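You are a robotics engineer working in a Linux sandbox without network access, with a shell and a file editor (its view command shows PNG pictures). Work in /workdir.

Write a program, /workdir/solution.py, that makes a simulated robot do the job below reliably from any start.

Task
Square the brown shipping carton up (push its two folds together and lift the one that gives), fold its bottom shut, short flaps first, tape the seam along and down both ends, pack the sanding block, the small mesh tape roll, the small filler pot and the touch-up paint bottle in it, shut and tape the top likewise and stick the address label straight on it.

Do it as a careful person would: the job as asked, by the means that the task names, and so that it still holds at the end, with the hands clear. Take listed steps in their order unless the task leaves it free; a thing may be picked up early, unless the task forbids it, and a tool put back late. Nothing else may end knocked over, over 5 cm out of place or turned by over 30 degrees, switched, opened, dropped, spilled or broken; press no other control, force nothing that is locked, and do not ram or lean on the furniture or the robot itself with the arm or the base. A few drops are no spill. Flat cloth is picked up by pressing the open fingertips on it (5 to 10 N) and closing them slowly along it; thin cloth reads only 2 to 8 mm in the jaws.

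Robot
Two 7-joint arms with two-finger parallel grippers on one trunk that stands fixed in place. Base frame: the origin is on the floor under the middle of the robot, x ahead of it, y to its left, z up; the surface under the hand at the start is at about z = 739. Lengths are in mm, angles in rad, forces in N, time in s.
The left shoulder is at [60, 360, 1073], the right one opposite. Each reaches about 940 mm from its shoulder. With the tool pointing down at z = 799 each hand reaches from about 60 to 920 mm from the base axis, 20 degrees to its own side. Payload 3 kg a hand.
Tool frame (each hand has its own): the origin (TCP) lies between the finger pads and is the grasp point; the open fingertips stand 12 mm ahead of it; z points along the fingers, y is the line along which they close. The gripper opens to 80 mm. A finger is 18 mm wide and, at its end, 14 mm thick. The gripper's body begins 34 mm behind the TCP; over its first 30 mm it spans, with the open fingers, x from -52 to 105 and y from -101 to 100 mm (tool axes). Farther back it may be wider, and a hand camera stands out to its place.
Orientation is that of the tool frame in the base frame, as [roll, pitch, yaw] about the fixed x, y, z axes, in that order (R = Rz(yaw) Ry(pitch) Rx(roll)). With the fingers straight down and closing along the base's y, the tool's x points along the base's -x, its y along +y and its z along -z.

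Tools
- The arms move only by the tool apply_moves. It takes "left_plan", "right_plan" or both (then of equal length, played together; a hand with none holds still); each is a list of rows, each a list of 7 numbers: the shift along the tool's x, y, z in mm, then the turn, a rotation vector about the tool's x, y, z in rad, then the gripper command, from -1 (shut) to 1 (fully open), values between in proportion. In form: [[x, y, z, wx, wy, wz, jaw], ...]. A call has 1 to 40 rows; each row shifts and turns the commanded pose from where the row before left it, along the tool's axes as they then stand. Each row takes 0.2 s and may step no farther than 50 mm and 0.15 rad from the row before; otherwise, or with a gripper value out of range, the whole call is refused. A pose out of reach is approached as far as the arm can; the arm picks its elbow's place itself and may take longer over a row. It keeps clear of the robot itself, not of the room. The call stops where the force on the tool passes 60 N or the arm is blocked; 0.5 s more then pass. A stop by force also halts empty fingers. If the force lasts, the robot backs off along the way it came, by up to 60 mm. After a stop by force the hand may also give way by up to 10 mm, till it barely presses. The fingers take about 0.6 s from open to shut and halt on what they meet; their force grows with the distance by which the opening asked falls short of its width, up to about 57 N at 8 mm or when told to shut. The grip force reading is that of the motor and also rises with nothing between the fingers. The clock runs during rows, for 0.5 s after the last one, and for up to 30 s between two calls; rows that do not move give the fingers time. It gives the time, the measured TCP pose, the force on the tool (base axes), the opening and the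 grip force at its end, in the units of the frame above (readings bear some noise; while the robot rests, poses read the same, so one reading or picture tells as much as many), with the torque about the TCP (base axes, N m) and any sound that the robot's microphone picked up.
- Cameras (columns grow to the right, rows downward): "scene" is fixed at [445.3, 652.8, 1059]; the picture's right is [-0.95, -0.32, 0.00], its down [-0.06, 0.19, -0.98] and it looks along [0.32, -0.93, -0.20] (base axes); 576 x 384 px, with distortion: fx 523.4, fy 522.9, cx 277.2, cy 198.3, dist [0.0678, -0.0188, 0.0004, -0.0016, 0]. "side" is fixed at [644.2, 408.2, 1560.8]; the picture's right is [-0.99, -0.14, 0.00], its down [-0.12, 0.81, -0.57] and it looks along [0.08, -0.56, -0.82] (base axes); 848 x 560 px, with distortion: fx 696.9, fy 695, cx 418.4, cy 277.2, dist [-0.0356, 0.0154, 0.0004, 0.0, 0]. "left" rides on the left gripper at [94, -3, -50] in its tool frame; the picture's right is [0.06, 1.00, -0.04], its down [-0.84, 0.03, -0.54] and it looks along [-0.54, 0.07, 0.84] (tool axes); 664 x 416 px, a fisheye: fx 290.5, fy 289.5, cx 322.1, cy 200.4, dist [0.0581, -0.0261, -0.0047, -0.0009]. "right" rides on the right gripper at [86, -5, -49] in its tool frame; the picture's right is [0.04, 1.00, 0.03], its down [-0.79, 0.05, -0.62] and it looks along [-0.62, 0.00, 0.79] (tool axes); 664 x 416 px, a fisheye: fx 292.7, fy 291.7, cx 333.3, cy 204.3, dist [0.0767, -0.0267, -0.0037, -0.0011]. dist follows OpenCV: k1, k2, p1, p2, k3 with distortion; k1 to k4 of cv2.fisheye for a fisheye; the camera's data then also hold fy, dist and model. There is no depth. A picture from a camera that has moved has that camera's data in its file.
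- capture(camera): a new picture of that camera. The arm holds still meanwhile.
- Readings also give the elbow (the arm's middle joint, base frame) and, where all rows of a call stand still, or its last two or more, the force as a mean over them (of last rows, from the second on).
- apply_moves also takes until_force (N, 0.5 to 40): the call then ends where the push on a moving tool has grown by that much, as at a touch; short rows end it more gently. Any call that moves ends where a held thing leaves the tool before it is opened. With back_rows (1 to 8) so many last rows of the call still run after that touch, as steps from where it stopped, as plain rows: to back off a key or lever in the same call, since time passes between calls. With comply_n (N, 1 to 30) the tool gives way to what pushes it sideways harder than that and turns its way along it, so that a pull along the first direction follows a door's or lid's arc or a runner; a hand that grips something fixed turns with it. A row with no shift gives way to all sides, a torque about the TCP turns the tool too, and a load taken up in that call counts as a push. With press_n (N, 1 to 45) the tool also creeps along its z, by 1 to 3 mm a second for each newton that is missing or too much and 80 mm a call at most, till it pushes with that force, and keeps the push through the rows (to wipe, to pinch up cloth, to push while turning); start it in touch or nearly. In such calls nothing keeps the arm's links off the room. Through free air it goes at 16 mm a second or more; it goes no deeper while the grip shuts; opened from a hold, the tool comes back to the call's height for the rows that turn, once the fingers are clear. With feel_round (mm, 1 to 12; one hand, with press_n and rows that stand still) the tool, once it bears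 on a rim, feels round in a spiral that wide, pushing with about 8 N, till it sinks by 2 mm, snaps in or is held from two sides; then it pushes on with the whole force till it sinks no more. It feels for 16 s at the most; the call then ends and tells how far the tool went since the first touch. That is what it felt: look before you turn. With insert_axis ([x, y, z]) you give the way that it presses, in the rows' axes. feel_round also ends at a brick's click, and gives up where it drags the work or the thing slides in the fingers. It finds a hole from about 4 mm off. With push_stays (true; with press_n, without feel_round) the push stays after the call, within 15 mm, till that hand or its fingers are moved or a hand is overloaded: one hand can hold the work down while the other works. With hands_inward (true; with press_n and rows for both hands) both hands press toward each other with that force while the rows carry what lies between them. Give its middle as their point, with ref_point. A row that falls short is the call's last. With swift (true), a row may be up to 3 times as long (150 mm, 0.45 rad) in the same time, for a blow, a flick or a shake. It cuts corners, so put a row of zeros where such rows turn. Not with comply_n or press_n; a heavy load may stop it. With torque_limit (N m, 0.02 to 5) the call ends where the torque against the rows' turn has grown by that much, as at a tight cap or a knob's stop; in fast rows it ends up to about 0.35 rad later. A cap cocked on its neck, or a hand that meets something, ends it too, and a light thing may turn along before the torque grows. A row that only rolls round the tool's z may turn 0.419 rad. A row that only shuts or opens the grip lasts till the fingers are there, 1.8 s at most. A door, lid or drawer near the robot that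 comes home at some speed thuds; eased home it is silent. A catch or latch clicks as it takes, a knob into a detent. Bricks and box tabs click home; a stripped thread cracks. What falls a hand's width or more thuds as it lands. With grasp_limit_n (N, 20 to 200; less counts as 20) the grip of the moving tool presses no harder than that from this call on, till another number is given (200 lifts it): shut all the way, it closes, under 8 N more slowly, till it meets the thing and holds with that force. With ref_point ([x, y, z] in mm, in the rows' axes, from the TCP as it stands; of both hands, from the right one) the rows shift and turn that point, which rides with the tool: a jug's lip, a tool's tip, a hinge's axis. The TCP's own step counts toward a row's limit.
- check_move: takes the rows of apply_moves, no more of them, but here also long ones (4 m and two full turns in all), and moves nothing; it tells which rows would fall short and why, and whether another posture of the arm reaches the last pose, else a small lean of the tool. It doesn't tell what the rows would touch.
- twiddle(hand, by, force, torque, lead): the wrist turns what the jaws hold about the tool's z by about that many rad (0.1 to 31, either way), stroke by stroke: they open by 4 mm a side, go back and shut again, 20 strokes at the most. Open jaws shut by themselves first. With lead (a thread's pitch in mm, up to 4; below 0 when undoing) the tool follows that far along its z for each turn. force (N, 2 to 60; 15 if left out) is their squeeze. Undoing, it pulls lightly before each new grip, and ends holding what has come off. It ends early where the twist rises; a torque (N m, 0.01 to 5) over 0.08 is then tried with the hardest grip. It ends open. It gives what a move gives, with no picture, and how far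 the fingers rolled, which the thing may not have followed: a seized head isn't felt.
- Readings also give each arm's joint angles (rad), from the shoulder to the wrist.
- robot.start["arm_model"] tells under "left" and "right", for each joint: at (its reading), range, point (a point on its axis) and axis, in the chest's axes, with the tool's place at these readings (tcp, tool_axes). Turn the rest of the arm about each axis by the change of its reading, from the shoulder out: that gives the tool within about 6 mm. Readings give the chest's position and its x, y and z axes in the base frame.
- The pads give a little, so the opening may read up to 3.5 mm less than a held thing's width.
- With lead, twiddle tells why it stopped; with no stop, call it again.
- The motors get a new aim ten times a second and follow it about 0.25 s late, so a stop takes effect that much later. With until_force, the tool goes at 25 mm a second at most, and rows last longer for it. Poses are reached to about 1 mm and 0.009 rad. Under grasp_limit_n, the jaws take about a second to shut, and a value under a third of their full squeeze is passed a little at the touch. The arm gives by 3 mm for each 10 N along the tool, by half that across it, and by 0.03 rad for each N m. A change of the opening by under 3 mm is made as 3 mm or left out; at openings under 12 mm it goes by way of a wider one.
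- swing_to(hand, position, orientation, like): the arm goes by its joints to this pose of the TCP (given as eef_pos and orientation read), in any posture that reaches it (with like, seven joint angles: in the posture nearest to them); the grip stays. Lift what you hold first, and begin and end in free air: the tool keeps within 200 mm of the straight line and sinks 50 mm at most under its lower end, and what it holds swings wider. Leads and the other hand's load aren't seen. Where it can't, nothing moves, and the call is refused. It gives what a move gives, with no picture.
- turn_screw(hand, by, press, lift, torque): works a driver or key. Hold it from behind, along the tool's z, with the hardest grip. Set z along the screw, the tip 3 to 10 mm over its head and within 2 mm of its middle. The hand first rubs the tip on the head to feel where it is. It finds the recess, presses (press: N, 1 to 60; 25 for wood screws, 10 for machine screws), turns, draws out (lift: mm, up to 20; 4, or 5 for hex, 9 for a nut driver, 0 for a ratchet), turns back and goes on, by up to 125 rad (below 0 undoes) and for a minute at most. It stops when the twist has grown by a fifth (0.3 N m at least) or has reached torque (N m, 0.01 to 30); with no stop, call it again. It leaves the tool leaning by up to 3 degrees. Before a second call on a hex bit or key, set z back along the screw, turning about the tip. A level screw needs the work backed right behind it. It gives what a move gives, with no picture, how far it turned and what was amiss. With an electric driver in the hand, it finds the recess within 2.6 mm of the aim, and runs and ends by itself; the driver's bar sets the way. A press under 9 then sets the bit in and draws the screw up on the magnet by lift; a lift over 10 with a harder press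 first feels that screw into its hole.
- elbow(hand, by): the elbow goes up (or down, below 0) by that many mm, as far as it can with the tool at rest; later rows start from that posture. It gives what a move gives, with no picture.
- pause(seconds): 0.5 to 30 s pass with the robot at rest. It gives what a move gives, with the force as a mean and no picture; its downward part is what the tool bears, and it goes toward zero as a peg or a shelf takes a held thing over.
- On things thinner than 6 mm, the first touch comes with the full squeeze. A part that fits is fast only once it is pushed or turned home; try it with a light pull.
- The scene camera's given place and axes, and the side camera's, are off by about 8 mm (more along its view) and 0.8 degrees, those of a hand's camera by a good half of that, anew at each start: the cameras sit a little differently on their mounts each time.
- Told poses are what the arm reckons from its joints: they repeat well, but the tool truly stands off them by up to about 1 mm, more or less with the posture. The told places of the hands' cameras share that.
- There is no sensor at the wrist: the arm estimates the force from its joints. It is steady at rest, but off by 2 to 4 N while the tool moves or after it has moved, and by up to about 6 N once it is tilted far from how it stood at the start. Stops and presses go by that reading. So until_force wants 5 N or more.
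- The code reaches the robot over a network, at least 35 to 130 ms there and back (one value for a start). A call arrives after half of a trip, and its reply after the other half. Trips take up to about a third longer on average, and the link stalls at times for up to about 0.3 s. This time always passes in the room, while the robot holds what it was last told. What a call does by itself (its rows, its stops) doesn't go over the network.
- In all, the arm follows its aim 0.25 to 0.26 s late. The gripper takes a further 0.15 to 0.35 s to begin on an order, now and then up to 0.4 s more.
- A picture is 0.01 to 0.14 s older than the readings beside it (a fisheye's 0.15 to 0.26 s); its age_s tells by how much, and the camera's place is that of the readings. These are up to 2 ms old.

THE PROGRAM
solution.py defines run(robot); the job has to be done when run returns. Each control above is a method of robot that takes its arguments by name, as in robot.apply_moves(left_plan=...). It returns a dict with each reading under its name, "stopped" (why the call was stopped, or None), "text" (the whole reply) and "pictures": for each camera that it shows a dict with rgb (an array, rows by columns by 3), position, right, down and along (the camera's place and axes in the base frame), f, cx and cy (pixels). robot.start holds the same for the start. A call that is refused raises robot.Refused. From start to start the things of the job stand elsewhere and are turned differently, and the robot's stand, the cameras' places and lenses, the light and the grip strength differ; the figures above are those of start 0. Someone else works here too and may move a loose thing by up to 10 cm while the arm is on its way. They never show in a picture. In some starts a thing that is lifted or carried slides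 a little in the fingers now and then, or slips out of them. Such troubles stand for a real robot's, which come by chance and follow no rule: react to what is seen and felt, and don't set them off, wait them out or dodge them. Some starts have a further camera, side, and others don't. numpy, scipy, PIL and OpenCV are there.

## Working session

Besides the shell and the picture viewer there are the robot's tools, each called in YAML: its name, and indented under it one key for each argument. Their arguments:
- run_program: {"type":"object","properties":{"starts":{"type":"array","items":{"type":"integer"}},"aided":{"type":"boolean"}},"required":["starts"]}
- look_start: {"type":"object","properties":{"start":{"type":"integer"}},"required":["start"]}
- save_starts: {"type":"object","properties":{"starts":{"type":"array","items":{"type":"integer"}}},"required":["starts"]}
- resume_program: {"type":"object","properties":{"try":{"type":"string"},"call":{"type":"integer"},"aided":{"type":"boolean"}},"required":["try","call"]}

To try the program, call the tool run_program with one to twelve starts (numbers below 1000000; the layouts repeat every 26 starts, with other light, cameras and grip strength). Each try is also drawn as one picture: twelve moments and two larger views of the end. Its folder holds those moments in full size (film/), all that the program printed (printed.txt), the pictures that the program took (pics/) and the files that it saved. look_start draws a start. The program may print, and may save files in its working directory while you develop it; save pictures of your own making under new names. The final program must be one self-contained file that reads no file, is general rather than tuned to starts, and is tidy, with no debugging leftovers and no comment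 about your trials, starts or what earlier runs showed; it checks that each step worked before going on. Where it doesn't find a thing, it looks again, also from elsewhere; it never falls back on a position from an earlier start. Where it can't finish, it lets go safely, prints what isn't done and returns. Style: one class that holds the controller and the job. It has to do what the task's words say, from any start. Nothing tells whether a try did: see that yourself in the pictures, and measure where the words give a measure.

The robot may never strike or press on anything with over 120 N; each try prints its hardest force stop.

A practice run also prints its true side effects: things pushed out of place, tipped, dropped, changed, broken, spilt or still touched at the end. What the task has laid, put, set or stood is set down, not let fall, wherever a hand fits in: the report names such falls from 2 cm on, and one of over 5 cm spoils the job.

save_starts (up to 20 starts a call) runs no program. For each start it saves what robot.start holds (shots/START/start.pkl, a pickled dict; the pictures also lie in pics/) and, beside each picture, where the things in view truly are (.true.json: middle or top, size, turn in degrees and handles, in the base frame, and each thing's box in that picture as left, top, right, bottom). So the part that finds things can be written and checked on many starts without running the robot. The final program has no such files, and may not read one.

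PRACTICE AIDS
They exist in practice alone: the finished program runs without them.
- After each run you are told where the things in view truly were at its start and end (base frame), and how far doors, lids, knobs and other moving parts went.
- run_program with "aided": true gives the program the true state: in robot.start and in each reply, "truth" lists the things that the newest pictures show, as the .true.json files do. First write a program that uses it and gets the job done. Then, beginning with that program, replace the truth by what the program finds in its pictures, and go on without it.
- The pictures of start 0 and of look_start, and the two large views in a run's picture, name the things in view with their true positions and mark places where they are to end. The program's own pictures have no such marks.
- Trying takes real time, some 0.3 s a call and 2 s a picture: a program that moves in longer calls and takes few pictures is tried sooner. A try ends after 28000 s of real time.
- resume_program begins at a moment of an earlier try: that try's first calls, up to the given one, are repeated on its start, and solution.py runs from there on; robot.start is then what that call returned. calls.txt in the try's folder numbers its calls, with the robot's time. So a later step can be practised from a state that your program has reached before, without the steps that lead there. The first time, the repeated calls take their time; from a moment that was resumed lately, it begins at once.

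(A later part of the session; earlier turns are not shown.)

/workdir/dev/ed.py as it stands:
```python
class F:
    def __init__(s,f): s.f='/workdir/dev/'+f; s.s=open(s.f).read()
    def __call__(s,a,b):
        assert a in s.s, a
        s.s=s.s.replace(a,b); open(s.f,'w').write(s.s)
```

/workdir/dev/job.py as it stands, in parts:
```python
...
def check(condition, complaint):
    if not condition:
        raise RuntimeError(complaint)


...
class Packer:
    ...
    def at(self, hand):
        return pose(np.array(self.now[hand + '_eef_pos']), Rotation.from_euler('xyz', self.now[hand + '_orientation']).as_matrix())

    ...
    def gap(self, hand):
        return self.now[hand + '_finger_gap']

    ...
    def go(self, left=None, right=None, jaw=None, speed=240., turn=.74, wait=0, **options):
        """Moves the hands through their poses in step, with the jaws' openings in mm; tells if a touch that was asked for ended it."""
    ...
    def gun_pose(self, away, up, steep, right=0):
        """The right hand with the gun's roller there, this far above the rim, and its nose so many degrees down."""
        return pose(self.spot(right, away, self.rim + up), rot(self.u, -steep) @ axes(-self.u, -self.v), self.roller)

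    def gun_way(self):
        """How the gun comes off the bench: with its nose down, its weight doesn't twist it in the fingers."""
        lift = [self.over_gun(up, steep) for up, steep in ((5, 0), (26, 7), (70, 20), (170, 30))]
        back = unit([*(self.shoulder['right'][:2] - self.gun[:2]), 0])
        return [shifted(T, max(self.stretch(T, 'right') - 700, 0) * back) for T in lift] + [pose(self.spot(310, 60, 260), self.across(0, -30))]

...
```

View /workdir/runs/108_start5223/film.png

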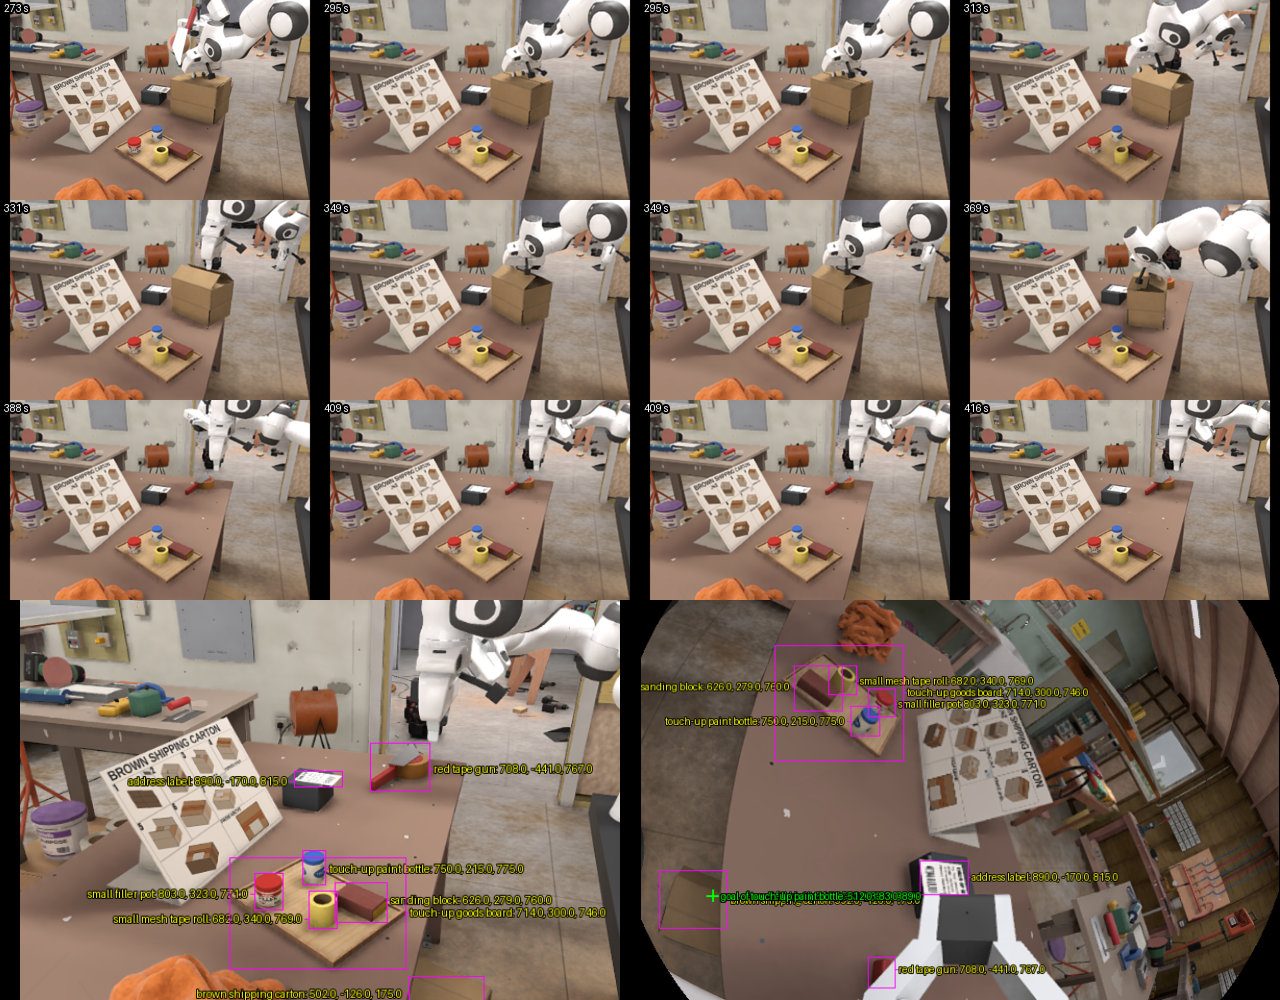

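resume_program:
  try: "104_start5223"
  call: 323

```text
start 5223: the program crashed; ended at 442 s after 80 calls; force stops 0; side effects: owner gun is still touched; picture: runs/109_start5223/film.png
truly, at the start (base frame, mm): brown shipping carton middle [713.0, 24.0, 742.0], turned -108.0 degrees; sanding block middle [626.0, 279.0, 760.0], turned -109.0 degrees; brown shipping carton inside top [671.0, 38.0, 828.0], turned -108.0 degrees; small mesh tape roll middle [682.0, 340.0, 769.0], turned 15.0 degrees; small filler pot middle [803.0, 323.0, 771.0], turned 19.0 degrees; touch-up paint bottle middle [750.0, 215.0, 775.0], turned 87.0 degrees; address label middle [890.0, -170.0, 815.0], turned -91.0 degrees; brown shipping carton back wall middle [660.0, -137.0, 751.0], turned to 178.0 degrees (shut 90.0, open 0.0); brown shipping carton back bottom flap middle [571.0, -108.0, 751.0], turned to 0.0 degrees (shut 90.0, open 0.0); brown shipping carton right bottom flap middle [563.0, -142.0, 745.0], turned to -0.0 degrees (shut 90.0, open 0.0); brown shipping carton back top flap middle [749.0, -167.0, 751.0], turned to 0.0 degrees (shut 90.0, open 0.0); brown shipping carton left bottom flap middle [639.0, 86.0, 749.0], turned to 0.0 degrees (shut 90.0, open 0.0); touch-up goods board middle [714.0, 300.0, 746.0], turned -114.0 degrees; brown shipping carton front bottom flap middle [624.0, 54.0, 742.0], turned to 0.0 degrees (shut 90.0, open 0.0); red tape gun middle [747.0, -364.0, 769.0], turned -17.0 degrees; brown shipping carton left wall middle [725.0, 57.0, 749.0], turned to 2.0 degrees (shut 90.0, open 0.0)
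truly, at the end (base frame, mm): brown shipping carton middle [674.0, -27.0, 876.0], turned 155.0 degrees; sanding block middle [626.0, 279.0, 760.0], turned -109.0 degrees; brown shipping carton inside top [638.0, -105.0, 921.0], turned 155.0 degrees; small mesh tape roll middle [682.0, 340.0, 769.0], turned 15.0 degrees; small filler pot middle [803.0, 323.0, 771.0], turned 19.0 degrees; touch-up paint bottle middle [750.0, 215.0, 775.0], turned 87.0 degrees; address label middle [890.0, -170.0, 815.0], turned -91.0 degrees; red tape gun middle [591.0, -312.0, 1125.0], turned -35.0 degrees; brown shipping carton back bottom flap middle [614.0, -142.0, 927.0], turned to 90.2 degrees (shut 90.0, open 0.0); brown shipping carton back wall middle [596.0, -182.0, 876.0], turned to 92.3 degrees (shut 90.0, open 0.0); brown shipping carton right bottom flap middle [563.0, -73.0, 923.0], turned to 90.0 degrees (shut 90.0, open 0.0); brown shipping carton left bottom flap middle [707.0, -135.0, 923.0], turned to 90.0 degrees (shut 90.0, open 0.0); brown shipping carton right wall middle [524.0, -53.0, 876.0], turned to 87.7 degrees (shut 90.0, open 0.0); brown shipping carton front bottom flap middle [656.0, -66.0, 927.0], turned to 90.3 degrees (shut 90.0, open 0.0); brown shipping carton left wall middle [746.0, -155.0, 876.0], turned to 87.7 degrees (shut 90.0, open 0.0); brown shipping carton back top flap middle [596.0, -181.0, 783.0], turned to 0.1 degrees (shut 90.0, open 0.0)
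truly, parts that move: brown shipping carton back wall turns from 90 (shut) to 0 (open) degrees: 178 at the start, 92.3 to 178 on the way, 92.3 at the end; brown shipping carton back bottom flap turns from 90 (shut) to 0 (open) degrees: 0 at the start, 0 to 90.2 on the way, 90.2 at the end; brown shipping carton right bottom flap turns from 90 (shut) to 0 (open) degrees: -0 at the start, -0 to 90 on the way, 90 at the end; brown shipping carton back top flap turns from 90 (shut) to 0 (open) degrees: 0 at the start, 0 to 0.1 on the way, 0.1 at the end; brown shipping carton left bottom flap turns from 90 (shut) to 0 (open) degrees: 0 at the start, 0 to 90 on the way, 90 at the end; brown shipping carton front bottom flap turns from 90 (shut) to 0 (open) degrees: 0 at the start, 0 to 90.3 on the way, 90.3 at the end; brown shipping carton left wall turns from 90 (shut) to 0 (open) degrees: 2 at the start, 2 to 87.7 on the way, 87.7 at the end; brown shipping carton right wall turns from 90 (shut) to 0 (open) degrees: 87.7 at the start, 87.7 to 87.7 on the way, 87.7 at the end
[1.344, -1.518, -1.279, 2.492, 2.848, -0.576, -2.218] [507.6, 160.0, 1095.8]
Traceback (most recent call last):
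  File "solution.py", line 1165, in run
    p.return_gun(); p.inspect_tape(); print('sealed')
    ~~~~~~~~~~~~^^
  File "solution.py", line 884, in return_gun
    self.go(right=self.gun_way()[-1], speed=130, turn=.5)
    ~~~~~~~^^^^^^^^^^^^^^^^^^^^^^^^^^^^^^^^^^^^^^^^^^^^^^
  File "solution.py", line 348, in go
    check(far < 40, 'a pose is out of reach')
    ~~~~~^^^^^^^^^^^^^^^^^^^^^^^^^^^^^^^^^^^^
  File "solution.py", line 40, in check
    raise RuntimeError(complaint)
RuntimeError: a pose is out of reach
```

```bash
cd /workdir/dev && PYTHONPATH=. python3 - <<'E'
from ed import F
old='''            self.go(right=[self.gun_pose(-70, 90, 42), self.gun_pose(130, 90, 80), self.gun_pose(120, 280 - self.rim, 45, 220)], speed=120, turn=.45)
'''
new='''            for place in ((-70, 90, 42), (130, 90, 80), (120, 280 - self.rim, 45, 220)):
                self.go(right=self.gun_pose(*place), speed=120, turn=.45)
'''
F('job.py')(old,new); F('../solution.py')(old,new)
E
```

```text
(no output)
```

resume_program:
  try: "104_start5223"
  call: 323

```text
start 5223: the program ran to its end; ended at 492 s after 63 calls; force stops 0; side effects: none; picture: runs/110_start5223/film.png
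truly, at the start (base frame, mm): brown shipping carton middle [713.0, 24.0, 742.0], turned -108.0 degrees; sanding block middle [626.0, 279.0, 760.0], turned -109.0 degrees; brown shipping carton inside top [671.0, 38.0, 828.0], turned -108.0 degrees; small mesh tape roll middle [682.0, 340.0, 769.0], turned 15.0 degrees; small filler pot middle [803.0, 323.0, 771.0], turned 19.0 degrees; touch-up paint bottle middle [750.0, 215.0, 775.0], turned 87.0 degrees; address label middle [890.0, -170.0, 815.0], turned -91.0 degrees; brown shipping carton back wall middle [660.0, -137.0, 751.0], turned to 178.0 degrees (shut 90.0, open 0.0); brown shipping carton back bottom flap middle [571.0, -108.0, 751.0], turned to 0.0 degrees (shut 90.0, open 0.0); brown shipping carton right bottom flap middle [563.0, -142.0, 745.0], turned to -0.0 degrees (shut 90.0, open 0.0); brown shipping carton back top flap middle [749.0, -167.0, 751.0], turned to 0.0 degrees (shut 90.0, open 0.0); brown shipping carton left bottom flap middle [639.0, 86.0, 749.0], turned to 0.0 degrees (shut 90.0, open 0.0); touch-up goods board middle [714.0, 300.0, 746.0], turned -114.0 degrees; brown shipping carton front bottom flap middle [624.0, 54.0, 742.0], turned to 0.0 degrees (shut 90.0, open 0.0); red tape gun middle [747.0, -364.0, 769.0], turned -17.0 degrees; brown shipping carton left wall middle [725.0, 57.0, 749.0], turned to 2.0 degrees (shut 90.0, open 0.0)
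truly, at the end (base frame, mm): brown shipping carton middle [653.0, -21.0, 792.0], turned -11.0 degrees; sanding block middle [626.0, 279.0, 760.0], turned -109.0 degrees; small mesh tape roll middle [682.0, 340.0, 769.0], turned 15.0 degrees; small filler pot middle [803.0, 323.0, 771.0], turned 19.0 degrees; touch-up paint bottle middle [750.0, 215.0, 775.0], turned 87.0 degrees; address label middle [890.0, -170.0, 815.0], turned -91.0 degrees; brown shipping carton back top flap middle [625.0, -191.0, 886.0], turned to 1.2 degrees (shut 90.0, open 0.0); brown shipping carton front top flap middle [653.0, -22.0, 886.0], turned to 1.2 degrees (shut 90.0, open 0.0); brown shipping carton left top flap middle [520.0, -83.0, 882.0], turned to 0.1 degrees (shut 90.0, open 0.0); brown shipping carton back wall middle [625.0, -192.0, 792.0], turned to 92.3 degrees (shut 90.0, open 0.0); brown shipping carton left wall middle [520.0, -83.0, 792.0], turned to 87.7 degrees (shut 90.0, open 0.0); brown shipping carton right top flap middle [758.0, -130.0, 882.0], turned to 0.2 degrees (shut 90.0, open 0.0); brown shipping carton back bottom flap middle [634.0, -150.0, 742.0], turned to 90.2 degrees (shut 90.0, open 0.0); brown shipping carton left bottom flap middle [562.0, -90.0, 746.0], turned to 89.9 degrees (shut 90.0, open 0.0); red tape gun middle [748.0, -366.0, 769.0], turned -17.0 degrees; touch-up goods board middle [714.0, 300.0, 746.0], turned -114.0 degrees
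truly, parts that move: brown shipping carton back wall turns from 90 (shut) to 0 (open) degrees: 178 at the start, 92.3 to 178 on the way, 92.3 at the end; brown shipping carton back bottom flap turns from 90 (shut) to 0 (open) degrees: 0 at the start, 0 to 90.2 on the way, 90.2 at the end; brown shipping carton right bottom flap turns from 90 (shut) to 0 (open) degrees: -0 at the start, -0 to 90 on the way, 89.9 at the end; brown shipping carton back top flap turns from 90 (shut) to 0 (open) degrees: 0 at the start, -0.1 to 5.7 on the way, 1.2 at the end; brown shipping carton left bottom flap turns from 90 (shut) to 0 (open) degrees: 0 at the start, 0 to 90 on the way, 89.9 at the end; brown shipping carton front bottom flap turns from 90 (shut) to 0 (open) degrees: 0 at the start, 0 to 90.3 on the way, 90.2 at the end; brown shipping carton left wall turns from 90 (shut) to 0 (open) degrees: 2 at the start, 2 to 87.7 on the way, 87.7 at the end; brown shipping carton right wall turns from 90 (shut) to 0 (open) degrees: 87.7 at the start, 87.7 to 87.7 on the way, 87.7 at the end
[1.344, -1.518, -1.279, 2.492, 2.848, -0.576, -2.218] [507.6, 160.0, 1095.8]
sealed
[ 639.1523894  -106.49476043  739.8       ] -12.317996928701177
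```

```bash
cd /workdir/dev && PYTHONPATH=. python3 - <<'E'
from ed import F
old='''    def return_gun(self):
        """Lays the gun back by touch; if its nose meets the bench early, it has turned in the fingers, and the hand leans back to level it."""
        if abs(self.now['right_joint angles'][4]) > 2.8:
            # A wrist that has wound up to its end along the seam comes free only by the way back.
            for place in ((-70, 90, 42), (130, 90, 80), (120, 280 - self.rim, 45, 220)):
                self.go(right=self.gun_pose(*place), speed=120, turn=.45)
        self.go(right=self.gun_way()[-1], speed=130, turn=.5)
'''
new='''    def withdraw_gun(self):
        """Brings the gun from the carton to above its place; a wrist that has wound up to its end along the seam comes free by the way back."""
        try:
            self.go(right=self.gun_way()[-1], speed=130, turn=.5)
        except RuntimeError:
            if abs(self.now['right_joint angles'][4]) < 2.8:
                raise
            for T in (self.gun_pose(-70, 90, 42), self.gun_pose(130, 90, 80), self.gun_pose(120, 280 - self.rim, 45, 220), self.gun_way()[-1]):
                self.go(right=T, speed=120, turn=.45)

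    def return_gun(self):
        """Lays the gun back by touch; if its nose meets the bench early, it has turned in the fingers, and the hand leans back to level it."""
        self.withdraw_gun()
'''
F('job.py')(old,new); F('../solution.py')(old,new)
E
```

```text
(no output)
```

resume_program:
  try: "104_start5223"
  call: 323

```text
start 5223: the program ran to its end; ended at 508 s after 99 calls; force stops 0; side effects: none; picture: runs/111_start5223/film.png
truly, at the start (base frame, mm): brown shipping carton middle [713.0, 24.0, 742.0], turned -108.0 degrees; sanding block middle [626.0, 279.0, 760.0], turned -109.0 degrees; brown shipping carton inside top [671.0, 38.0, 828.0], turned -108.0 degrees; small mesh tape roll middle [682.0, 340.0, 769.0], turned 15.0 degrees; small filler pot middle [803.0, 323.0, 771.0], turned 19.0 degrees; touch-up paint bottle middle [750.0, 215.0, 775.0], turned 87.0 degrees; address label middle [890.0, -170.0, 815.0], turned -91.0 degrees; brown shipping carton back wall middle [660.0, -137.0, 751.0], turned to 178.0 degrees (shut 90.0, open 0.0); brown shipping carton back bottom flap middle [571.0, -108.0, 751.0], turned to 0.0 degrees (shut 90.0, open 0.0); brown shipping carton right bottom flap middle [563.0, -142.0, 745.0], turned to -0.0 degrees (shut 90.0, open 0.0); brown shipping carton back top flap middle [749.0, -167.0, 751.0], turned to 0.0 degrees (shut 90.0, open 0.0); brown shipping carton left bottom flap middle [639.0, 86.0, 749.0], turned to 0.0 degrees (shut 90.0, open 0.0); touch-up goods board middle [714.0, 300.0, 746.0], turned -114.0 degrees; brown shipping carton front bottom flap middle [624.0, 54.0, 742.0], turned to 0.0 degrees (shut 90.0, open 0.0); red tape gun middle [747.0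, -364.0, 769.0], turned -17.0 degrees; brown shipping carton left wall middle [725.0, 57.0, 749.0], turned to 2.0 degrees (shut 90.0, open 0.0)
truly, at the end (base frame, mm): brown shipping carton middle [653.0, -20.0, 792.0], turned -12.0 degrees; sanding block middle [626.0, 279.0, 760.0], turned -109.0 degrees; small mesh tape roll middle [682.0, 340.0, 769.0], turned 15.0 degrees; small filler pot middle [803.0, 323.0, 771.0], turned 19.0 degrees; touch-up paint bottle middle [750.0, 215.0, 775.0], turned 87.0 degrees; address label middle [890.0, -170.0, 815.0], turned -91.0 degrees; brown shipping carton back top flap middle [625.0, -190.0, 886.0], turned to 1.3 degrees (shut 90.0, open 0.0); brown shipping carton front top flap middle [653.0, -20.0, 886.0], turned to 1.3 degrees (shut 90.0, open 0.0); brown shipping carton left top flap middle [519.0, -81.0, 882.0], turned to 0.2 degrees (shut 90.0, open 0.0); brown shipping carton back wall middle [624.0, -191.0, 792.0], turned to 92.2 degrees (shut 90.0, open 0.0); brown shipping carton left wall middle [519.0, -81.0, 792.0], turned to 87.8 degrees (shut 90.0, open 0.0); brown shipping carton right top flap middle [758.0, -130.0, 882.0], turned to 0.2 degrees (shut 90.0, open 0.0); brown shipping carton back bottom flap middle [633.0, -149.0, 742.0], turned to 90.2 degrees (shut 90.0, open 0.0); brown shipping carton left bottom flap middle [562.0, -88.0, 746.0], turned to 89.9 degrees (shut 90.0, open 0.0); red tape gun middle [747.0, -363.0, 769.0], turned -17.0 degrees; touch-up goods board middle [714.0, 300.0, 746.0], turned -114.0 degrees
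truly, parts that move: brown shipping carton back wall turns from 90 (shut) to 0 (open) degrees: 178 at the start, 92.2 to 178 on the way, 92.2 at the end; brown shipping carton back bottom flap turns from 90 (shut) to 0 (open) degrees: 0 at the start, 0 to 90.2 on the way, 90.2 at the end; brown shipping carton right bottom flap turns from 90 (shut) to 0 (open) degrees: -0 at the start, -0 to 90 on the way, 89.9 at the end; brown shipping carton back top flap turns from 90 (shut) to 0 (open) degrees: 0 at the start, -0.4 to 4.9 on the way, 1.3 at the end; brown shipping carton left bottom flap turns from 90 (shut) to 0 (open) degrees: 0 at the start, 0 to 90 on the way, 89.9 at the end; brown shipping carton front bottom flap turns from 90 (shut) to 0 (open) degrees: 0 at the start, 0 to 90.3 on the way, 90.2 at the end; brown shipping carton left wall turns from 90 (shut) to 0 (open) degrees: 2 at the start, 2 to 87.8 on the way, 87.8 at the end; brown shipping carton right wall turns from 90 (shut) to 0 (open) degrees: 87.7 at the start, 87.7 to 87.8 on the way, 87.8 at the end
[1.344, -1.518, -1.279, 2.492, 2.848, -0.576, -2.218] [507.6, 160.0, 1095.8]
sealed
[ 639.19268636 -106.59481523  739.8       ] -12.145326028694399
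```

```bash
cd /workdir/dev && PYTHONPATH=. python3 - <<'E'
from ed import F
F('job.py')('''        up = self.at('right')[2, 3] - self.table
        if up > 90 and self.gap('right') > 12:
''','''        check(self.gap('right') > 12, 'the tape gun slipped out of the fingers')
        up = self.at('right')[2, 3] - self.table
        if up > 90:
''')
E
cd .. && cp dev/job.py solution.py && cp dev/job.py dev/job_112.py && python3 -m pyflakes solution.py 2>/dev/null; python3 -c "import solution"; tail -3 solution.py; python3 dev/verify.py '099_*' > /dev/null; python3 -c "
import cv2;a=cv2.imread('/tmp/m.png');import numpy as np;h=a.shape[0]//2;cv2.imwrite('/tmp/m.png',cv2.resize(np.hstack([a[:h],a[h:]]),None,fx=.72,fy=.72,interpolation=cv2.INTER_AREA))"
```

```text
def run(robot):
    Packer(robot).work()
```

View /tmp/m.png

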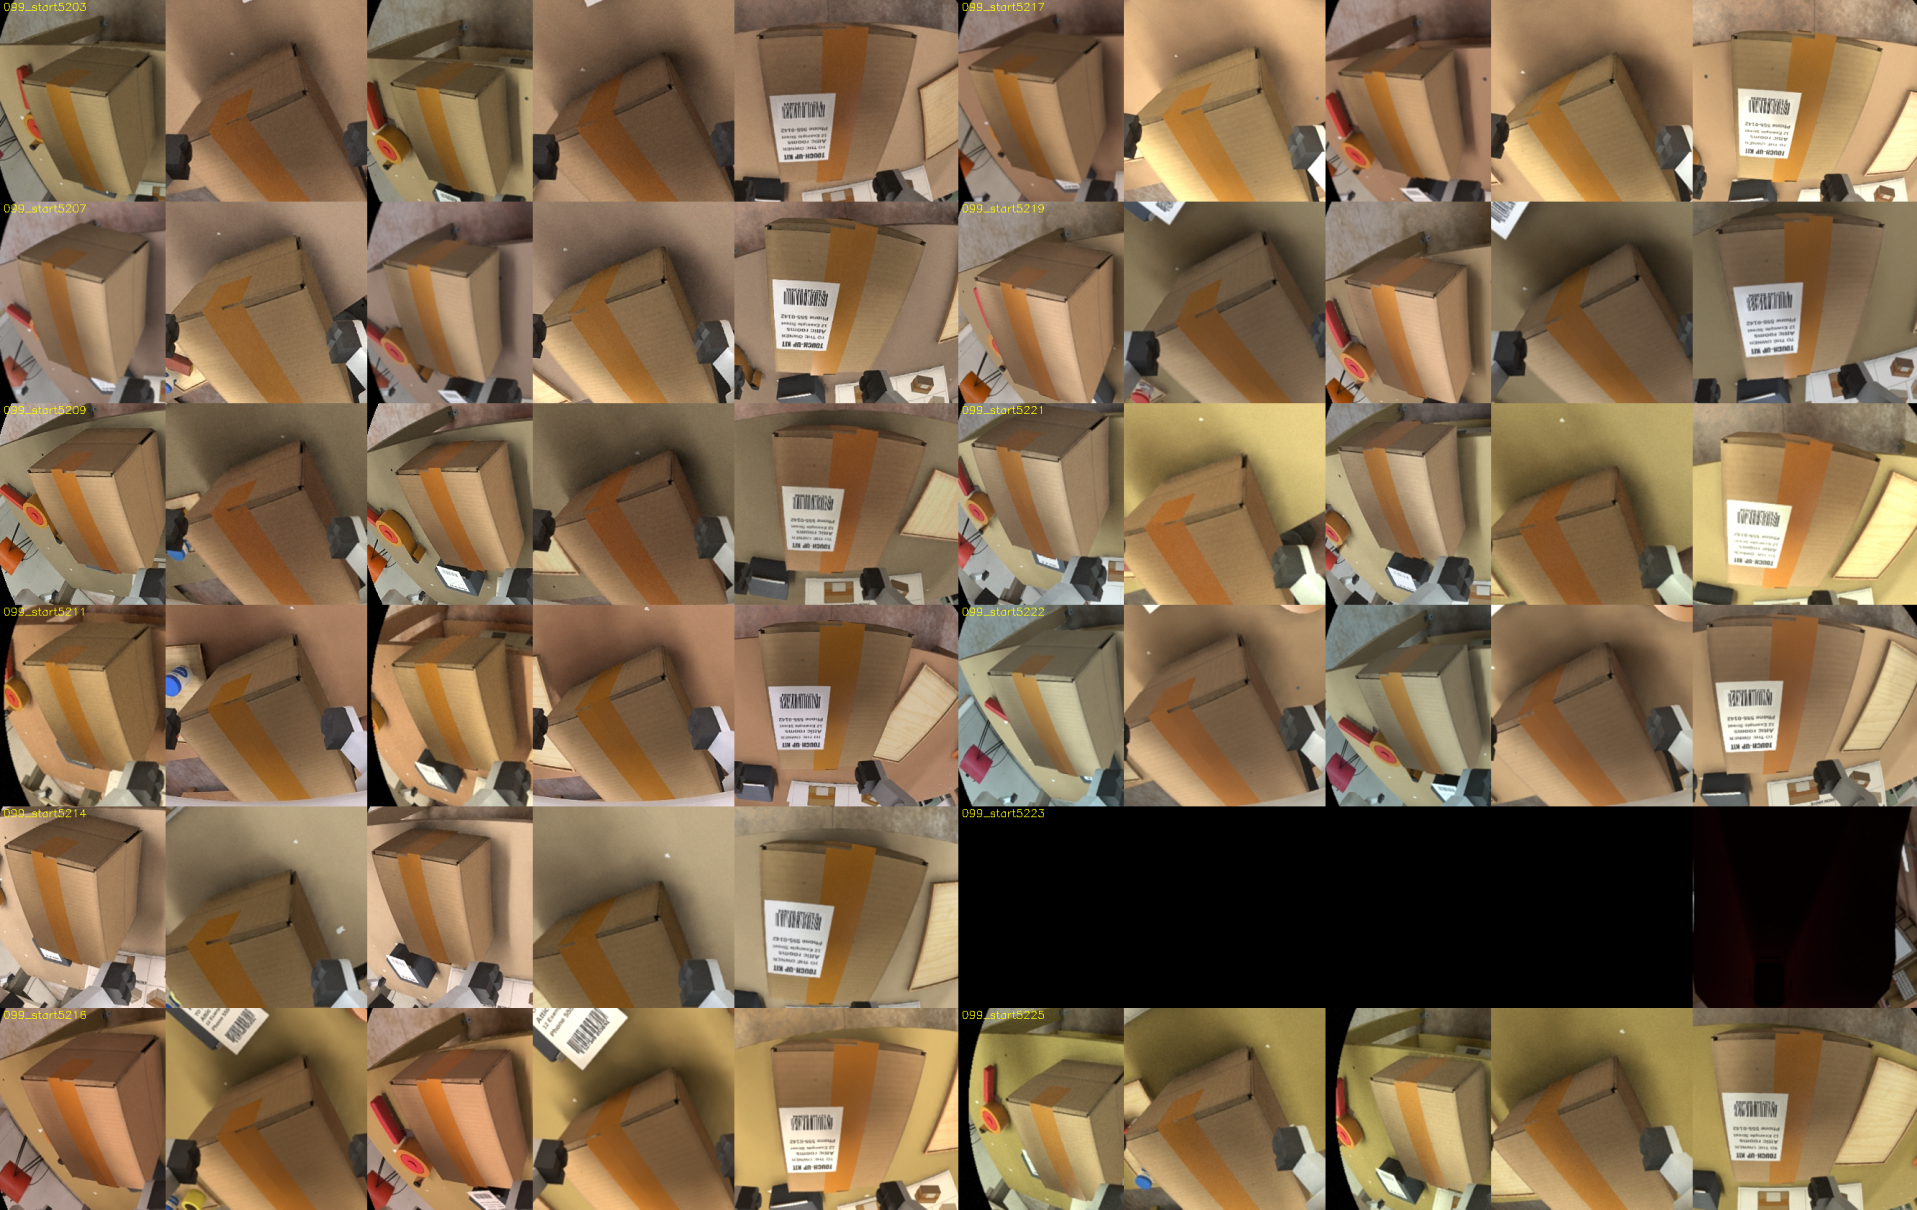

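run_program:
  starts: [7823,7825,7800,7801,7804,7805,7806,7808,7810,7812,7813,7815]

```text
start 7823: the program ran to its end; ended at 857 s after 673 calls; force stops 0; side effects: none; picture: runs/112_start7823/film.png
truly, at the start (base frame, mm): brown shipping carton middle [713.0, 24.0, 742.0], turned -108.0 degrees; sanding block middle [626.0, 280.0, 760.0], turned -109.0 degrees; brown shipping carton inside top [671.0, 38.0, 828.0], turned -108.0 degrees; small mesh tape roll middle [682.0, 341.0, 769.0], turned 15.0 degrees; small filler pot middle [803.0, 323.0, 771.0], turned 19.0 degrees; touch-up paint bottle middle [750.0, 215.0, 775.0], turned 87.0 degrees; address label middle [890.0, -170.0, 815.0], turned -91.0 degrees; brown shipping carton right bottom flap middle [563.0, -142.0, 745.0], turned to -0.0 degrees (shut 90.0, open 0.0); brown shipping carton back bottom flap middle [571.0, -107.0, 751.0], turned to 0.0 degrees (shut 90.0, open 0.0); brown shipping carton right wall middle [648.0, -171.0, 745.0], turned to 2.0 degrees (shut 90.0, open 0.0); brown shipping carton back wall middle [660.0, -137.0, 751.0], turned to 178.0 degrees (shut 90.0, open 0.0); brown shipping carton right top flap middle [734.0, -199.0, 745.0], turned to -0.0 degrees (shut 90.0, open 0.0); brown shipping carton back top flap middle [749.0, -167.0, 751.0], turned to 0.0 degrees (shut 90.0, open 0.0); red tape gun middle [747.0, -364.0, 769.0], turned -17.0 degrees; brown shipping carton front bottom flap middle [624.0, 54.0, 742.0], turned to 0.0 degrees (shut 90.0, open 0.0); brown shipping carton left bottom flap middle [639.0, 86.0, 749.0], turned to 0.0 degrees (shut 90.0, open 0.0)
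truly, at the end (base frame, mm): brown shipping carton middle [681.0, 73.0, 792.0], turned -11.0 degrees; sanding block middle [672.0, 21.0, 811.0], turned -10.0 degrees; brown shipping carton inside top [665.0, -12.0, 748.0], turned -11.0 degrees; small mesh tape roll middle [605.0, -35.0, 770.0], turned -24.0 degrees; small filler pot middle [671.0, 20.0, 769.0], turned 159.0 degrees; touch-up paint bottle middle [686.0, -49.0, 774.0], turned 47.0 degrees; address label middle [663.0, -55.0, 845.0], turned -101.0 degrees; brown shipping carton back top flap middle [663.0, -56.0, 843.0], turned to 90.2 degrees (shut 90.0, open 0.0); brown shipping carton left top flap middle [591.0, 3.0, 839.0], turned to 90.0 degrees (shut 90.0, open 0.0); brown shipping carton front top flap middle [673.0, 30.0, 843.0], turned to 90.2 degrees (shut 90.0, open 0.0); brown shipping carton right top flap middle [745.0, -29.0, 839.0], turned to 90.0 degrees (shut 90.0, open 0.0); brown shipping carton back wall middle [655.0, -99.0, 792.0], turned to 92.3 degrees (shut 90.0, open 0.0); brown shipping carton left wall middle [548.0, 9.0, 792.0], turned to 87.7 degrees (shut 90.0, open 0.0); brown shipping carton left bottom flap middle [591.0, 3.0, 745.0], turned to 89.7 degrees (shut 90.0, open 0.0); brown shipping carton back bottom flap middle [663.0, -56.0, 742.0], turned to 90.0 degrees (shut 90.0, open 0.0); brown shipping carton right wall middle [788.0, -35.0, 792.0], turned to 87.7 degrees (shut 90.0, open 0.0)
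truly, parts that move: brown shipping carton right bottom flap turns from 90 (shut) to 0 (open) degrees: -0 at the start, -0 to 92.5 on the way, 89.7 at the end; brown shipping carton back bottom flap turns from 90 (shut) to 0 (open) degrees: 0 at the start, -0.1 to 90.3 on the way, 90 at the end; brown shipping carton right wall turns from 90 (shut) to 0 (open) degrees: 2 at the start, 2 to 90 on the way, 87.7 at the end; brown shipping carton back wall turns from 90 (shut) to 0 (open) degrees: 178 at the start, 90 to 178 on the way, 92.3 at the end; brown shipping carton right top flap turns from 90 (shut) to 0 (open) degrees: -0 at the start, -0 to 90.8 on the way, 90 at the end; brown shipping carton back top flap turns from 90 (shut) to 0 (open) degrees: 0 at the start, 0 to 90.3 on the way, 90.2 at the end; brown shipping carton front bottom flap turns from 90 (shut) to 0 (open) degrees: 0 at the start, -4.3 to 90.3 on the way, 90 at the end; brown shipping carton left bottom flap turns from 90 (shut) to 0 (open) degrees: 0 at the start, 0 to 95.1 on the way, 89.7 at the end
Trying again: stopped in row 4 (left hand): the held thing left the tool; the commanded pose is now the measured one.
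The label sits 2 mm from the middle of the flap, turned by 0.1 degrees.
The carton is packed, taped and labelled.

start 7825: the program ran to its end; ended at 904 s after 676 calls; force stops 0; side effects: none; picture: runs/112_start7825/film.png
truly, at the start (base frame, mm): brown shipping carton middle [639.0, -236.0, 744.0], turned -119.0 degrees; sanding block middle [759.0, 57.0, 762.0], turned 67.0 degrees; brown shipping carton inside top [600.0, -215.0, 831.0], turned -119.0 degrees; small mesh tape roll middle [607.0, 6.0, 773.0], turned 163.0 degrees; small filler pot middle [737.0, -12.0, 776.0], turned 110.0 degrees; touch-up paint bottle middle [627.0, 79.0, 780.0], turned -148.0 degrees; address label middle [810.0, -479.0, 817.0], turned -102.0 degrees; brown shipping carton back bottom flap middle [475.0, -340.0, 754.0], turned to 0.0 degrees (shut 90.0, open 0.0); brown shipping carton right bottom flap middle [462.0, -373.0, 747.0], turned to -0.0 degrees (shut 90.0, open 0.0); brown shipping carton back wall middle [557.0, -385.0, 754.0], turned to 178.0 degrees (shut 90.0, open 0.0); brown shipping carton right wall middle [541.0, -416.0, 747.0], turned to 2.0 degrees (shut 90.0, open 0.0); brown shipping carton front bottom flap middle [557.0, -191.0, 744.0], turned to 0.0 degrees (shut 90.0, open 0.0); brown shipping carton left bottom flap middle [577.0, -162.0, 751.0], turned to 0.0 degrees (shut 90.0, open 0.0); brown shipping carton left wall middle [656.0, -205.0, 751.0], turned to 2.0 degrees (shut 90.0, open 0.0); brown shipping carton back top flap middle [640.0, -430.0, 754.0], turned to 0.0 degrees (shut 90.0, open 0.0); brown shipping carton right top flap middle [620.0, -459.0, 747.0], turned to -0.0 degrees (shut 90.0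, open 0.0)
truly, at the end (base frame, mm): brown shipping carton middle [620.0, -123.0, 795.0], turned -11.0 degrees; sanding block middle [612.0, -175.0, 815.0], turned 169.0 degrees; brown shipping carton inside top [603.0, -208.0, 750.0], turned -11.0 degrees; small mesh tape roll middle [555.0, -233.0, 774.0], turned 123.0 degrees; small filler pot middle [610.0, -174.0, 774.0], turned -99.0 degrees; touch-up paint bottle middle [624.0, -245.0, 780.0], turned 174.0 degrees; address label middle [599.0, -255.0, 847.0], turned -102.0 degrees; brown shipping carton back top flap middle [601.0, -252.0, 845.0], turned to 90.2 degrees (shut 90.0, open 0.0); brown shipping carton left top flap middle [529.0, -192.0, 841.0], turned to 90.0 degrees (shut 90.0, open 0.0); brown shipping carton front top flap middle [612.0, -165.0, 845.0], turned to 90.2 degrees (shut 90.0, open 0.0); brown shipping carton right top flap middle [683.0, -226.0, 841.0], turned to 90.0 degrees (shut 90.0, open 0.0); brown shipping carton back wall middle [592.0, -294.0, 795.0], turned to 92.3 degrees (shut 90.0, open 0.0); brown shipping carton left wall middle [487.0, -185.0, 795.0], turned to 87.7 degrees (shut 90.0, open 0.0); brown shipping carton left bottom flap middle [529.0, -192.0, 748.0], turned to 89.7 degrees (shut 90.0, open 0.0); brown shipping carton back bottom flap middle [601.0, -252.0, 744.0], turned to 90.0 degrees (shut 90.0, open 0.0); brown shipping carton right wall middle [726.0, -233.0, 795.0], turned to 87.7 degrees (shut 90.0, open 0.0)
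truly, parts that move: brown shipping carton back bottom flap turns from 90 (shut) to 0 (open) degrees: 0 at the start, -0.1 to 90.3 on the way, 90 at the end; brown shipping carton right bottom flap turns from 90 (shut) to 0 (open) degrees: -0 at the start, -0 to 92.8 on the way, 89.7 at the end; brown shipping carton back wall turns from 90 (shut) to 0 (open) degrees: 178 at the start, 89 to 178 on the way, 92.3 at the end; brown shipping carton right wall turns from 90 (shut) to 0 (open) degrees: 2 at the start, 2 to 91 on the way, 87.7 at the end; brown shipping carton front bottom flap turns from 90 (shut) to 0 (open) degrees: 0 at the start, -4.2 to 90.3 on the way, 90 at the end; brown shipping carton left bottom flap turns from 90 (shut) to 0 (open) degrees: 0 at the start, 0 to 94.4 on the way, 89.7 at the end; brown shipping carton left wall turns from 90 (shut) to 0 (open) degrees: 2 at the start, 2 to 91 on the way, 87.7 at the end; brown shipping carton back top flap turns from 90 (shut) to 0 (open) degrees: 0 at the start, -0.1 to 90.3 on the way, 90.2 at the end
Trying again: the label is not where it was.
The label sits 2 mm from the middle of the flap, turned by 0.9 degrees.
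The carton is packed, taped and labelled.

start 7800: the program ran to its end; ended at 871 s after 649 calls; force stops 0; side effects: none; picture: runs/112_start7800/film.png
truly, at the start (base frame, mm): brown shipping carton middle [686.0, -156.0, 740.0], turned -117.0 degrees; sanding block middle [682.0, 44.0, 757.0], turned -106.0 degrees; brown shipping carton inside top [647.0, -136.0, 827.0], turned -117.0 degrees; small mesh tape roll middle [833.0, 99.0, 770.0], turned -2.0 degrees; small filler pot middle [702.0, 126.0, 771.0], turned -148.0 degrees; touch-up paint bottle middle [829.0, 26.0, 777.0], turned 100.0 degrees; address label middle [844.0, -407.0, 814.0], turned -101.0 degrees; brown shipping carton back wall middle [610.0, -308.0, 750.0], turned to 178.0 degrees (shut 90.0, open 0.0); brown shipping carton right bottom flap middle [513.0, -298.0, 743.0], turned to -0.0 degrees (shut 90.0, open 0.0); brown shipping carton back bottom flap middle [526.0, -265.0, 750.0], turned to 0.0 degrees (shut 90.0, open 0.0); brown shipping carton back top flap middle [693.0, -350.0, 750.0], turned to 0.0 degrees (shut 90.0, open 0.0); touch-up goods board middle [749.0, 85.0, 745.0], turned -101.0 degrees; red tape gun middle [661.0, -570.0, 767.0], turned -57.0 degrees; brown shipping carton left bottom flap middle [622.0, -84.0, 747.0], turned to 0.0 degrees (shut 90.0, open 0.0); brown shipping carton front bottom flap middle [603.0, -114.0, 740.0], turned to 0.0 degrees (shut 90.0, open 0.0)
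truly, at the end (base frame, mm): brown shipping carton middle [640.0, -64.0, 791.0], turned -10.0 degrees; sanding block middle [628.0, -113.0, 813.0], turned -10.0 degrees; brown shipping carton inside top [624.0, -149.0, 746.0], turned -10.0 degrees; small mesh tape roll middle [561.0, -170.0, 771.0], turned -46.0 degrees; small filler pot middle [629.0, -116.0, 769.0], turned -8.0 degrees; touch-up paint bottle middle [648.0, -178.0, 777.0], turned 55.0 degrees; address label middle [619.0, -194.0, 843.0], turned -100.0 degrees; brown shipping carton back top flap middle [622.0, -193.0, 841.0], turned to 90.2 degrees (shut 90.0, open 0.0); brown shipping carton left top flap middle [550.0, -134.0, 838.0], turned to 90.0 degrees (shut 90.0, open 0.0); brown shipping carton front top flap middle [632.0, -106.0, 841.0], turned to 90.2 degrees (shut 90.0, open 0.0); brown shipping carton back wall middle [614.0, -236.0, 791.0], turned to 92.1 degrees (shut 90.0, open 0.0); brown shipping carton left wall middle [507.0, -128.0, 791.0], turned to 87.9 degrees (shut 90.0, open 0.0); brown shipping carton back bottom flap middle [622.0, -193.0, 740.0], turned to 90.0 degrees (shut 90.0, open 0.0); brown shipping carton left bottom flap middle [550.0, -134.0, 744.0], turned to 89.7 degrees (shut 90.0, open 0.0); brown shipping carton front bottom flap middle [632.0, -106.0, 740.0], turned to 90.0 degrees (shut 90.0, open 0.0); touch-up goods board middle [749.0, 85.0, 745.0], turned -101.0 degrees
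truly, parts that move: brown shipping carton back wall turns from 90 (shut) to 0 (open) degrees: 178 at the start, 89.1 to 178 on the way, 92.1 at the end; brown shipping carton right bottom flap turns from 90 (shut) to 0 (open) degrees: -0 at the start, -0 to 92.7 on the way, 89.7 at the end; brown shipping carton back bottom flap turns from 90 (shut) to 0 (open) degrees: 0 at the start, 0 to 90.3 on the way, 90 at the end; brown shipping carton back top flap turns from 90 (shut) to 0 (open) degrees: 0 at the start, 0 to 90.3 on the way, 90.2 at the end; brown shipping carton left bottom flap turns from 90 (shut) to 0 (open) degrees: 0 at the start, 0 to 95.6 on the way, 89.7 at the end; brown shipping carton front bottom flap turns from 90 (shut) to 0 (open) degrees: 0 at the start, -4.1 to 90.3 on the way, 90 at the end; brown shipping carton right wall turns from 90 (shut) to 0 (open) degrees: 2 at the start, 2 to 90.9 on the way, 87.9 at the end; brown shipping carton left wall turns from 90 (shut) to 0 (open) degrees: 2 at the start, 2 to 90.9 on the way, 87.9 at the end
The label sits 2 mm from the middle of the flap, turned by 0.1 degrees.
The carton is packed, taped and labelled.

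start 7801: the program ran to its end; ended at 750 s after 586 calls; force stops 0; side effects: none; picture: runs/112_start7801/film.png
truly, at the start (base frame, mm): brown shipping carton middle [629.0, -192.0, 736.0], turned -102.0 degrees; sanding block middle [679.0, 27.0, 753.0], turned 90.0 degrees; brown shipping carton inside top [586.0, -183.0, 822.0], turned -102.0 degrees; small mesh tape roll middle [676.0, 120.0, 764.0], turned 81.0 degrees; small filler pot middle [846.0, 81.0, 768.0], turned 75.0 degrees; touch-up paint bottle middle [813.0, 13.0, 774.0], turned -70.0 degrees; address label middle [820.0, -469.0, 809.0], turned -102.0 degrees; brown shipping carton back bottom flap middle [503.0, -339.0, 745.0], turned to 0.0 degrees (shut 90.0, open 0.0); brown shipping carton right bottom flap middle [499.0, -374.0, 739.0], turned to -0.0 degrees (shut 90.0, open 0.0); brown shipping carton back wall middle [594.0, -359.0, 745.0], turned to 178.0 degrees (shut 90.0, open 0.0); brown shipping carton front bottom flap middle [538.0, -173.0, 736.0], turned to 0.0 degrees (shut 90.0, open 0.0); brown shipping carton right wall middle [587.0, -393.0, 739.0], turned to 2.0 degrees (shut 90.0, open 0.0); brown shipping carton left bottom flap middle [549.0, -139.0, 743.0], turned to 0.0 degrees (shut 90.0, open 0.0); brown shipping carton left wall middle [637.0, -158.0, 743.0], turned to 2.0 degrees (shut 90.0, open 0.0); brown shipping carton back top flap middle [686.0, -378.0, 745.0], turned to 0.0 degrees (shut 90.0, open 0.0); brown shipping carton right top flap middle [675.0, -411.0, 739.0], turned to -0.0 degrees (shut 90.0, open 0.0)
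truly, at the end (base frame, mm): brown shipping carton middle [616.0, -90.0, 786.0], turned -11.0 degrees; sanding block middle [605.0, -139.0, 810.0], turned 169.0 degrees; brown shipping carton inside top [600.0, -175.0, 742.0], turned -11.0 degrees; small mesh tape roll middle [549.0, -199.0, 765.0], turned 41.0 degrees; small filler pot middle [607.0, -142.0, 765.0], turned -155.0 degrees; touch-up paint bottle middle [624.0, -205.0, 773.0], turned -98.0 degrees; address label middle [596.0, -220.0, 839.0], turned -101.0 degrees; brown shipping carton back top flap middle [598.0, -219.0, 837.0], turned to 90.2 degrees (shut 90.0, open 0.0); brown shipping carton left top flap middle [526.0, -159.0, 833.0], turned to 90.0 degrees (shut 90.0, open 0.0); brown shipping carton front top flap middle [608.0, -132.0, 837.0], turned to 90.2 degrees (shut 90.0, open 0.0); brown shipping carton back wall middle [590.0, -261.0, 786.0], turned to 92.3 degrees (shut 90.0, open 0.0); brown shipping carton left wall middle [483.0, -153.0, 786.0], turned to 87.7 degrees (shut 90.0, open 0.0); brown shipping carton left bottom flap middle [526.0, -159.0, 739.0], turned to 89.7 degrees (shut 90.0, open 0.0); brown shipping carton back bottom flap middle [598.0, -219.0, 736.0], turned to 90.0 degrees (shut 90.0, open 0.0); brown shipping carton right wall middle [723.0, -199.0, 786.0], turned to 87.7 degrees (shut 90.0, open 0.0); brown shipping carton front bottom flap middle [608.0, -132.0, 736.0], turned to 90.0 degrees (shut 90.0, open 0.0)
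truly, parts that move: brown shipping carton back bottom flap turns from 90 (shut) to 0 (open) degrees: 0 at the start, -0.1 to 90.3 on the way, 90 at the end; brown shipping carton right bottom flap turns from 90 (shut) to 0 (open) degrees: -0 at the start, -0 to 92.1 on the way, 89.7 at the end; brown shipping carton back wall turns from 90 (shut) to 0 (open) degrees: 178 at the start, 89.4 to 178 on the way, 92.3 at the end; brown shipping carton front bottom flap turns from 90 (shut) to 0 (open) degrees: 0 at the start, -4.2 to 90.3 on the way, 90 at the end; brown shipping carton right wall turns from 90 (shut) to 0 (open) degrees: 2 at the start, 2 to 90.6 on the way, 87.7 at the end; brown shipping carton left bottom flap turns from 90 (shut) to 0 (open) degrees: 0 at the start, 0 to 95.4 on the way, 89.7 at the end; brown shipping carton left wall turns from 90 (shut) to 0 (open) degrees: 2 at the start, 2 to 90.6 on the way, 87.7 at the end; brown shipping carton back top flap turns from 90 (shut) to 0 (open) degrees: 0 at the start, 0 to 90.3 on the way, 90.2 at the end
The label sits 2 mm from the middle of the flap, turned by 0.7 degrees.
The carton is packed, taped and labelled.

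start 7804: the program ran to its end; ended at 718 s after 580 calls; force stops 0; side effects: none; picture: runs/112_start7804/film.png
truly, at the start (base frame, mm): brown shipping carton middle [688.0, -111.0, 738.0], turned -109.0 degrees; sanding block middle [819.0, 141.0, 756.0], turned 97.0 degrees; brown shipping carton inside top [646.0, -96.0, 824.0], turned -109.0 degrees; small mesh tape roll middle [673.0, 207.0, 766.0], turned -27.0 degrees; small filler pot middle [644.0, 116.0, 769.0], turned -117.0 degrees; touch-up paint bottle middle [807.0, 59.0, 772.0], turned 8.0 degrees; address label middle [914.0, -329.0, 811.0], turned -90.0 degrees; brown shipping carton back wall middle [633.0, -271.0, 748.0], turned to 178.0 degrees (shut 90.0, open 0.0); brown shipping carton back bottom flap middle [545.0, -241.0, 748.0], turned to 0.0 degrees (shut 90.0, open 0.0); brown shipping carton right bottom flap middle [537.0, -276.0, 741.0], turned to -0.0 degrees (shut 90.0, open 0.0); brown shipping carton back top flap middle [722.0, -302.0, 748.0], turned to 0.0 degrees (shut 90.0, open 0.0); touch-up goods board middle [760.0, 131.0, 742.0], turned 73.0 degrees; brown shipping carton front bottom flap middle [600.0, -80.0, 738.0], turned to 0.0 degrees (shut 90.0, open 0.0); brown shipping carton left wall middle [700.0, -77.0, 745.0], turned to 2.0 degrees (shut 90.0, open 0.0); brown shipping carton left bottom flap middle [615.0, -48.0, 745.0], turned to 0.0 degrees (shut 90.0, open 0.0); brown shipping carton front top flap middle [777.0, -141.0, 738.0], turned to 0.0 degrees (shut 90.0, open 0.0)
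truly, at the end (base frame, mm): brown shipping carton middle [656.0, -43.0, 788.0], turned -11.0 degrees; sanding block middle [647.0, -96.0, 810.0], turned 170.0 degrees; brown shipping carton inside top [640.0, -129.0, 744.0], turned -11.0 degrees; small mesh tape roll middle [578.0, -150.0, 767.0], turned -68.0 degrees; small filler pot middle [646.0, -96.0, 766.0], turned 23.0 degrees; touch-up paint bottle middle [663.0, -164.0, 771.0], turned -30.0 degrees; address label middle [635.0, -174.0, 841.0], turned -101.0 degrees; brown shipping carton back top flap middle [638.0, -173.0, 839.0], turned to 90.2 degrees (shut 90.0, open 0.0); brown shipping carton left top flap middle [566.0, -113.0, 835.0], turned to 90.0 degrees (shut 90.0, open 0.0); brown shipping carton front top flap middle [648.0, -86.0, 839.0], turned to 90.2 degrees (shut 90.0, open 0.0); brown shipping carton back wall middle [631.0, -215.0, 788.0], turned to 92.2 degrees (shut 90.0, open 0.0); brown shipping carton left wall middle [523.0, -107.0, 788.0], turned to 87.8 degrees (shut 90.0, open 0.0); brown shipping carton left bottom flap middle [566.0, -113.0, 741.0], turned to 89.7 degrees (shut 90.0, open 0.0); brown shipping carton back bottom flap middle [638.0, -173.0, 738.0], turned to 90.0 degrees (shut 90.0, open 0.0); brown shipping carton right wall middle [763.0, -152.0, 788.0], turned to 87.8 degrees (shut 90.0, open 0.0); brown shipping carton front bottom flap middle [648.0, -86.0, 738.0], turned to 90.0 degrees (shut 90.0, open 0.0)
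truly, parts that move: brown shipping carton back wall turns from 90 (shut) to 0 (open) degrees: 178 at the start, 89.2 to 178 on the way, 92.2 at the end; brown shipping carton back bottom flap turns from 90 (shut) to 0 (open) degrees: 0 at the start, -0.2 to 90.3 on the way, 90 at the end; brown shipping carton right bottom flap turns from 90 (shut) to 0 (open) degrees: -0 at the start, -0 to 92.2 on the way, 89.7 at the end; brown shipping carton back top flap turns from 90 (shut) to 0 (open) degrees: 0 at the start, 0 to 90.3 on the way, 90.2 at the end; brown shipping carton front bottom flap turns from 90 (shut) to 0 (open) degrees: 0 at the start, -3.8 to 90.3 on the way, 90 at the end; brown shipping carton left wall turns from 90 (shut) to 0 (open) degrees: 2 at the start, 2 to 90.8 on the way, 87.8 at the end; brown shipping carton left bottom flap turns from 90 (shut) to 0 (open) degrees: 0 at the start, 0 to 98.1 on the way, 89.7 at the end; brown shipping carton front top flap turns from 90 (shut) to 0 (open) degrees: 0 at the start, -0.7 to 90.3 on the way, 90.2 at the end
The label sits 3 mm from the middle of the flap, turned by 0.3 degrees.
The carton is packed, taped and labelled.

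start 7805: the program ran to its end; ended at 693 s after 583 calls; force stops 0; side effects: none; picture: runs/112_start7805/film.png
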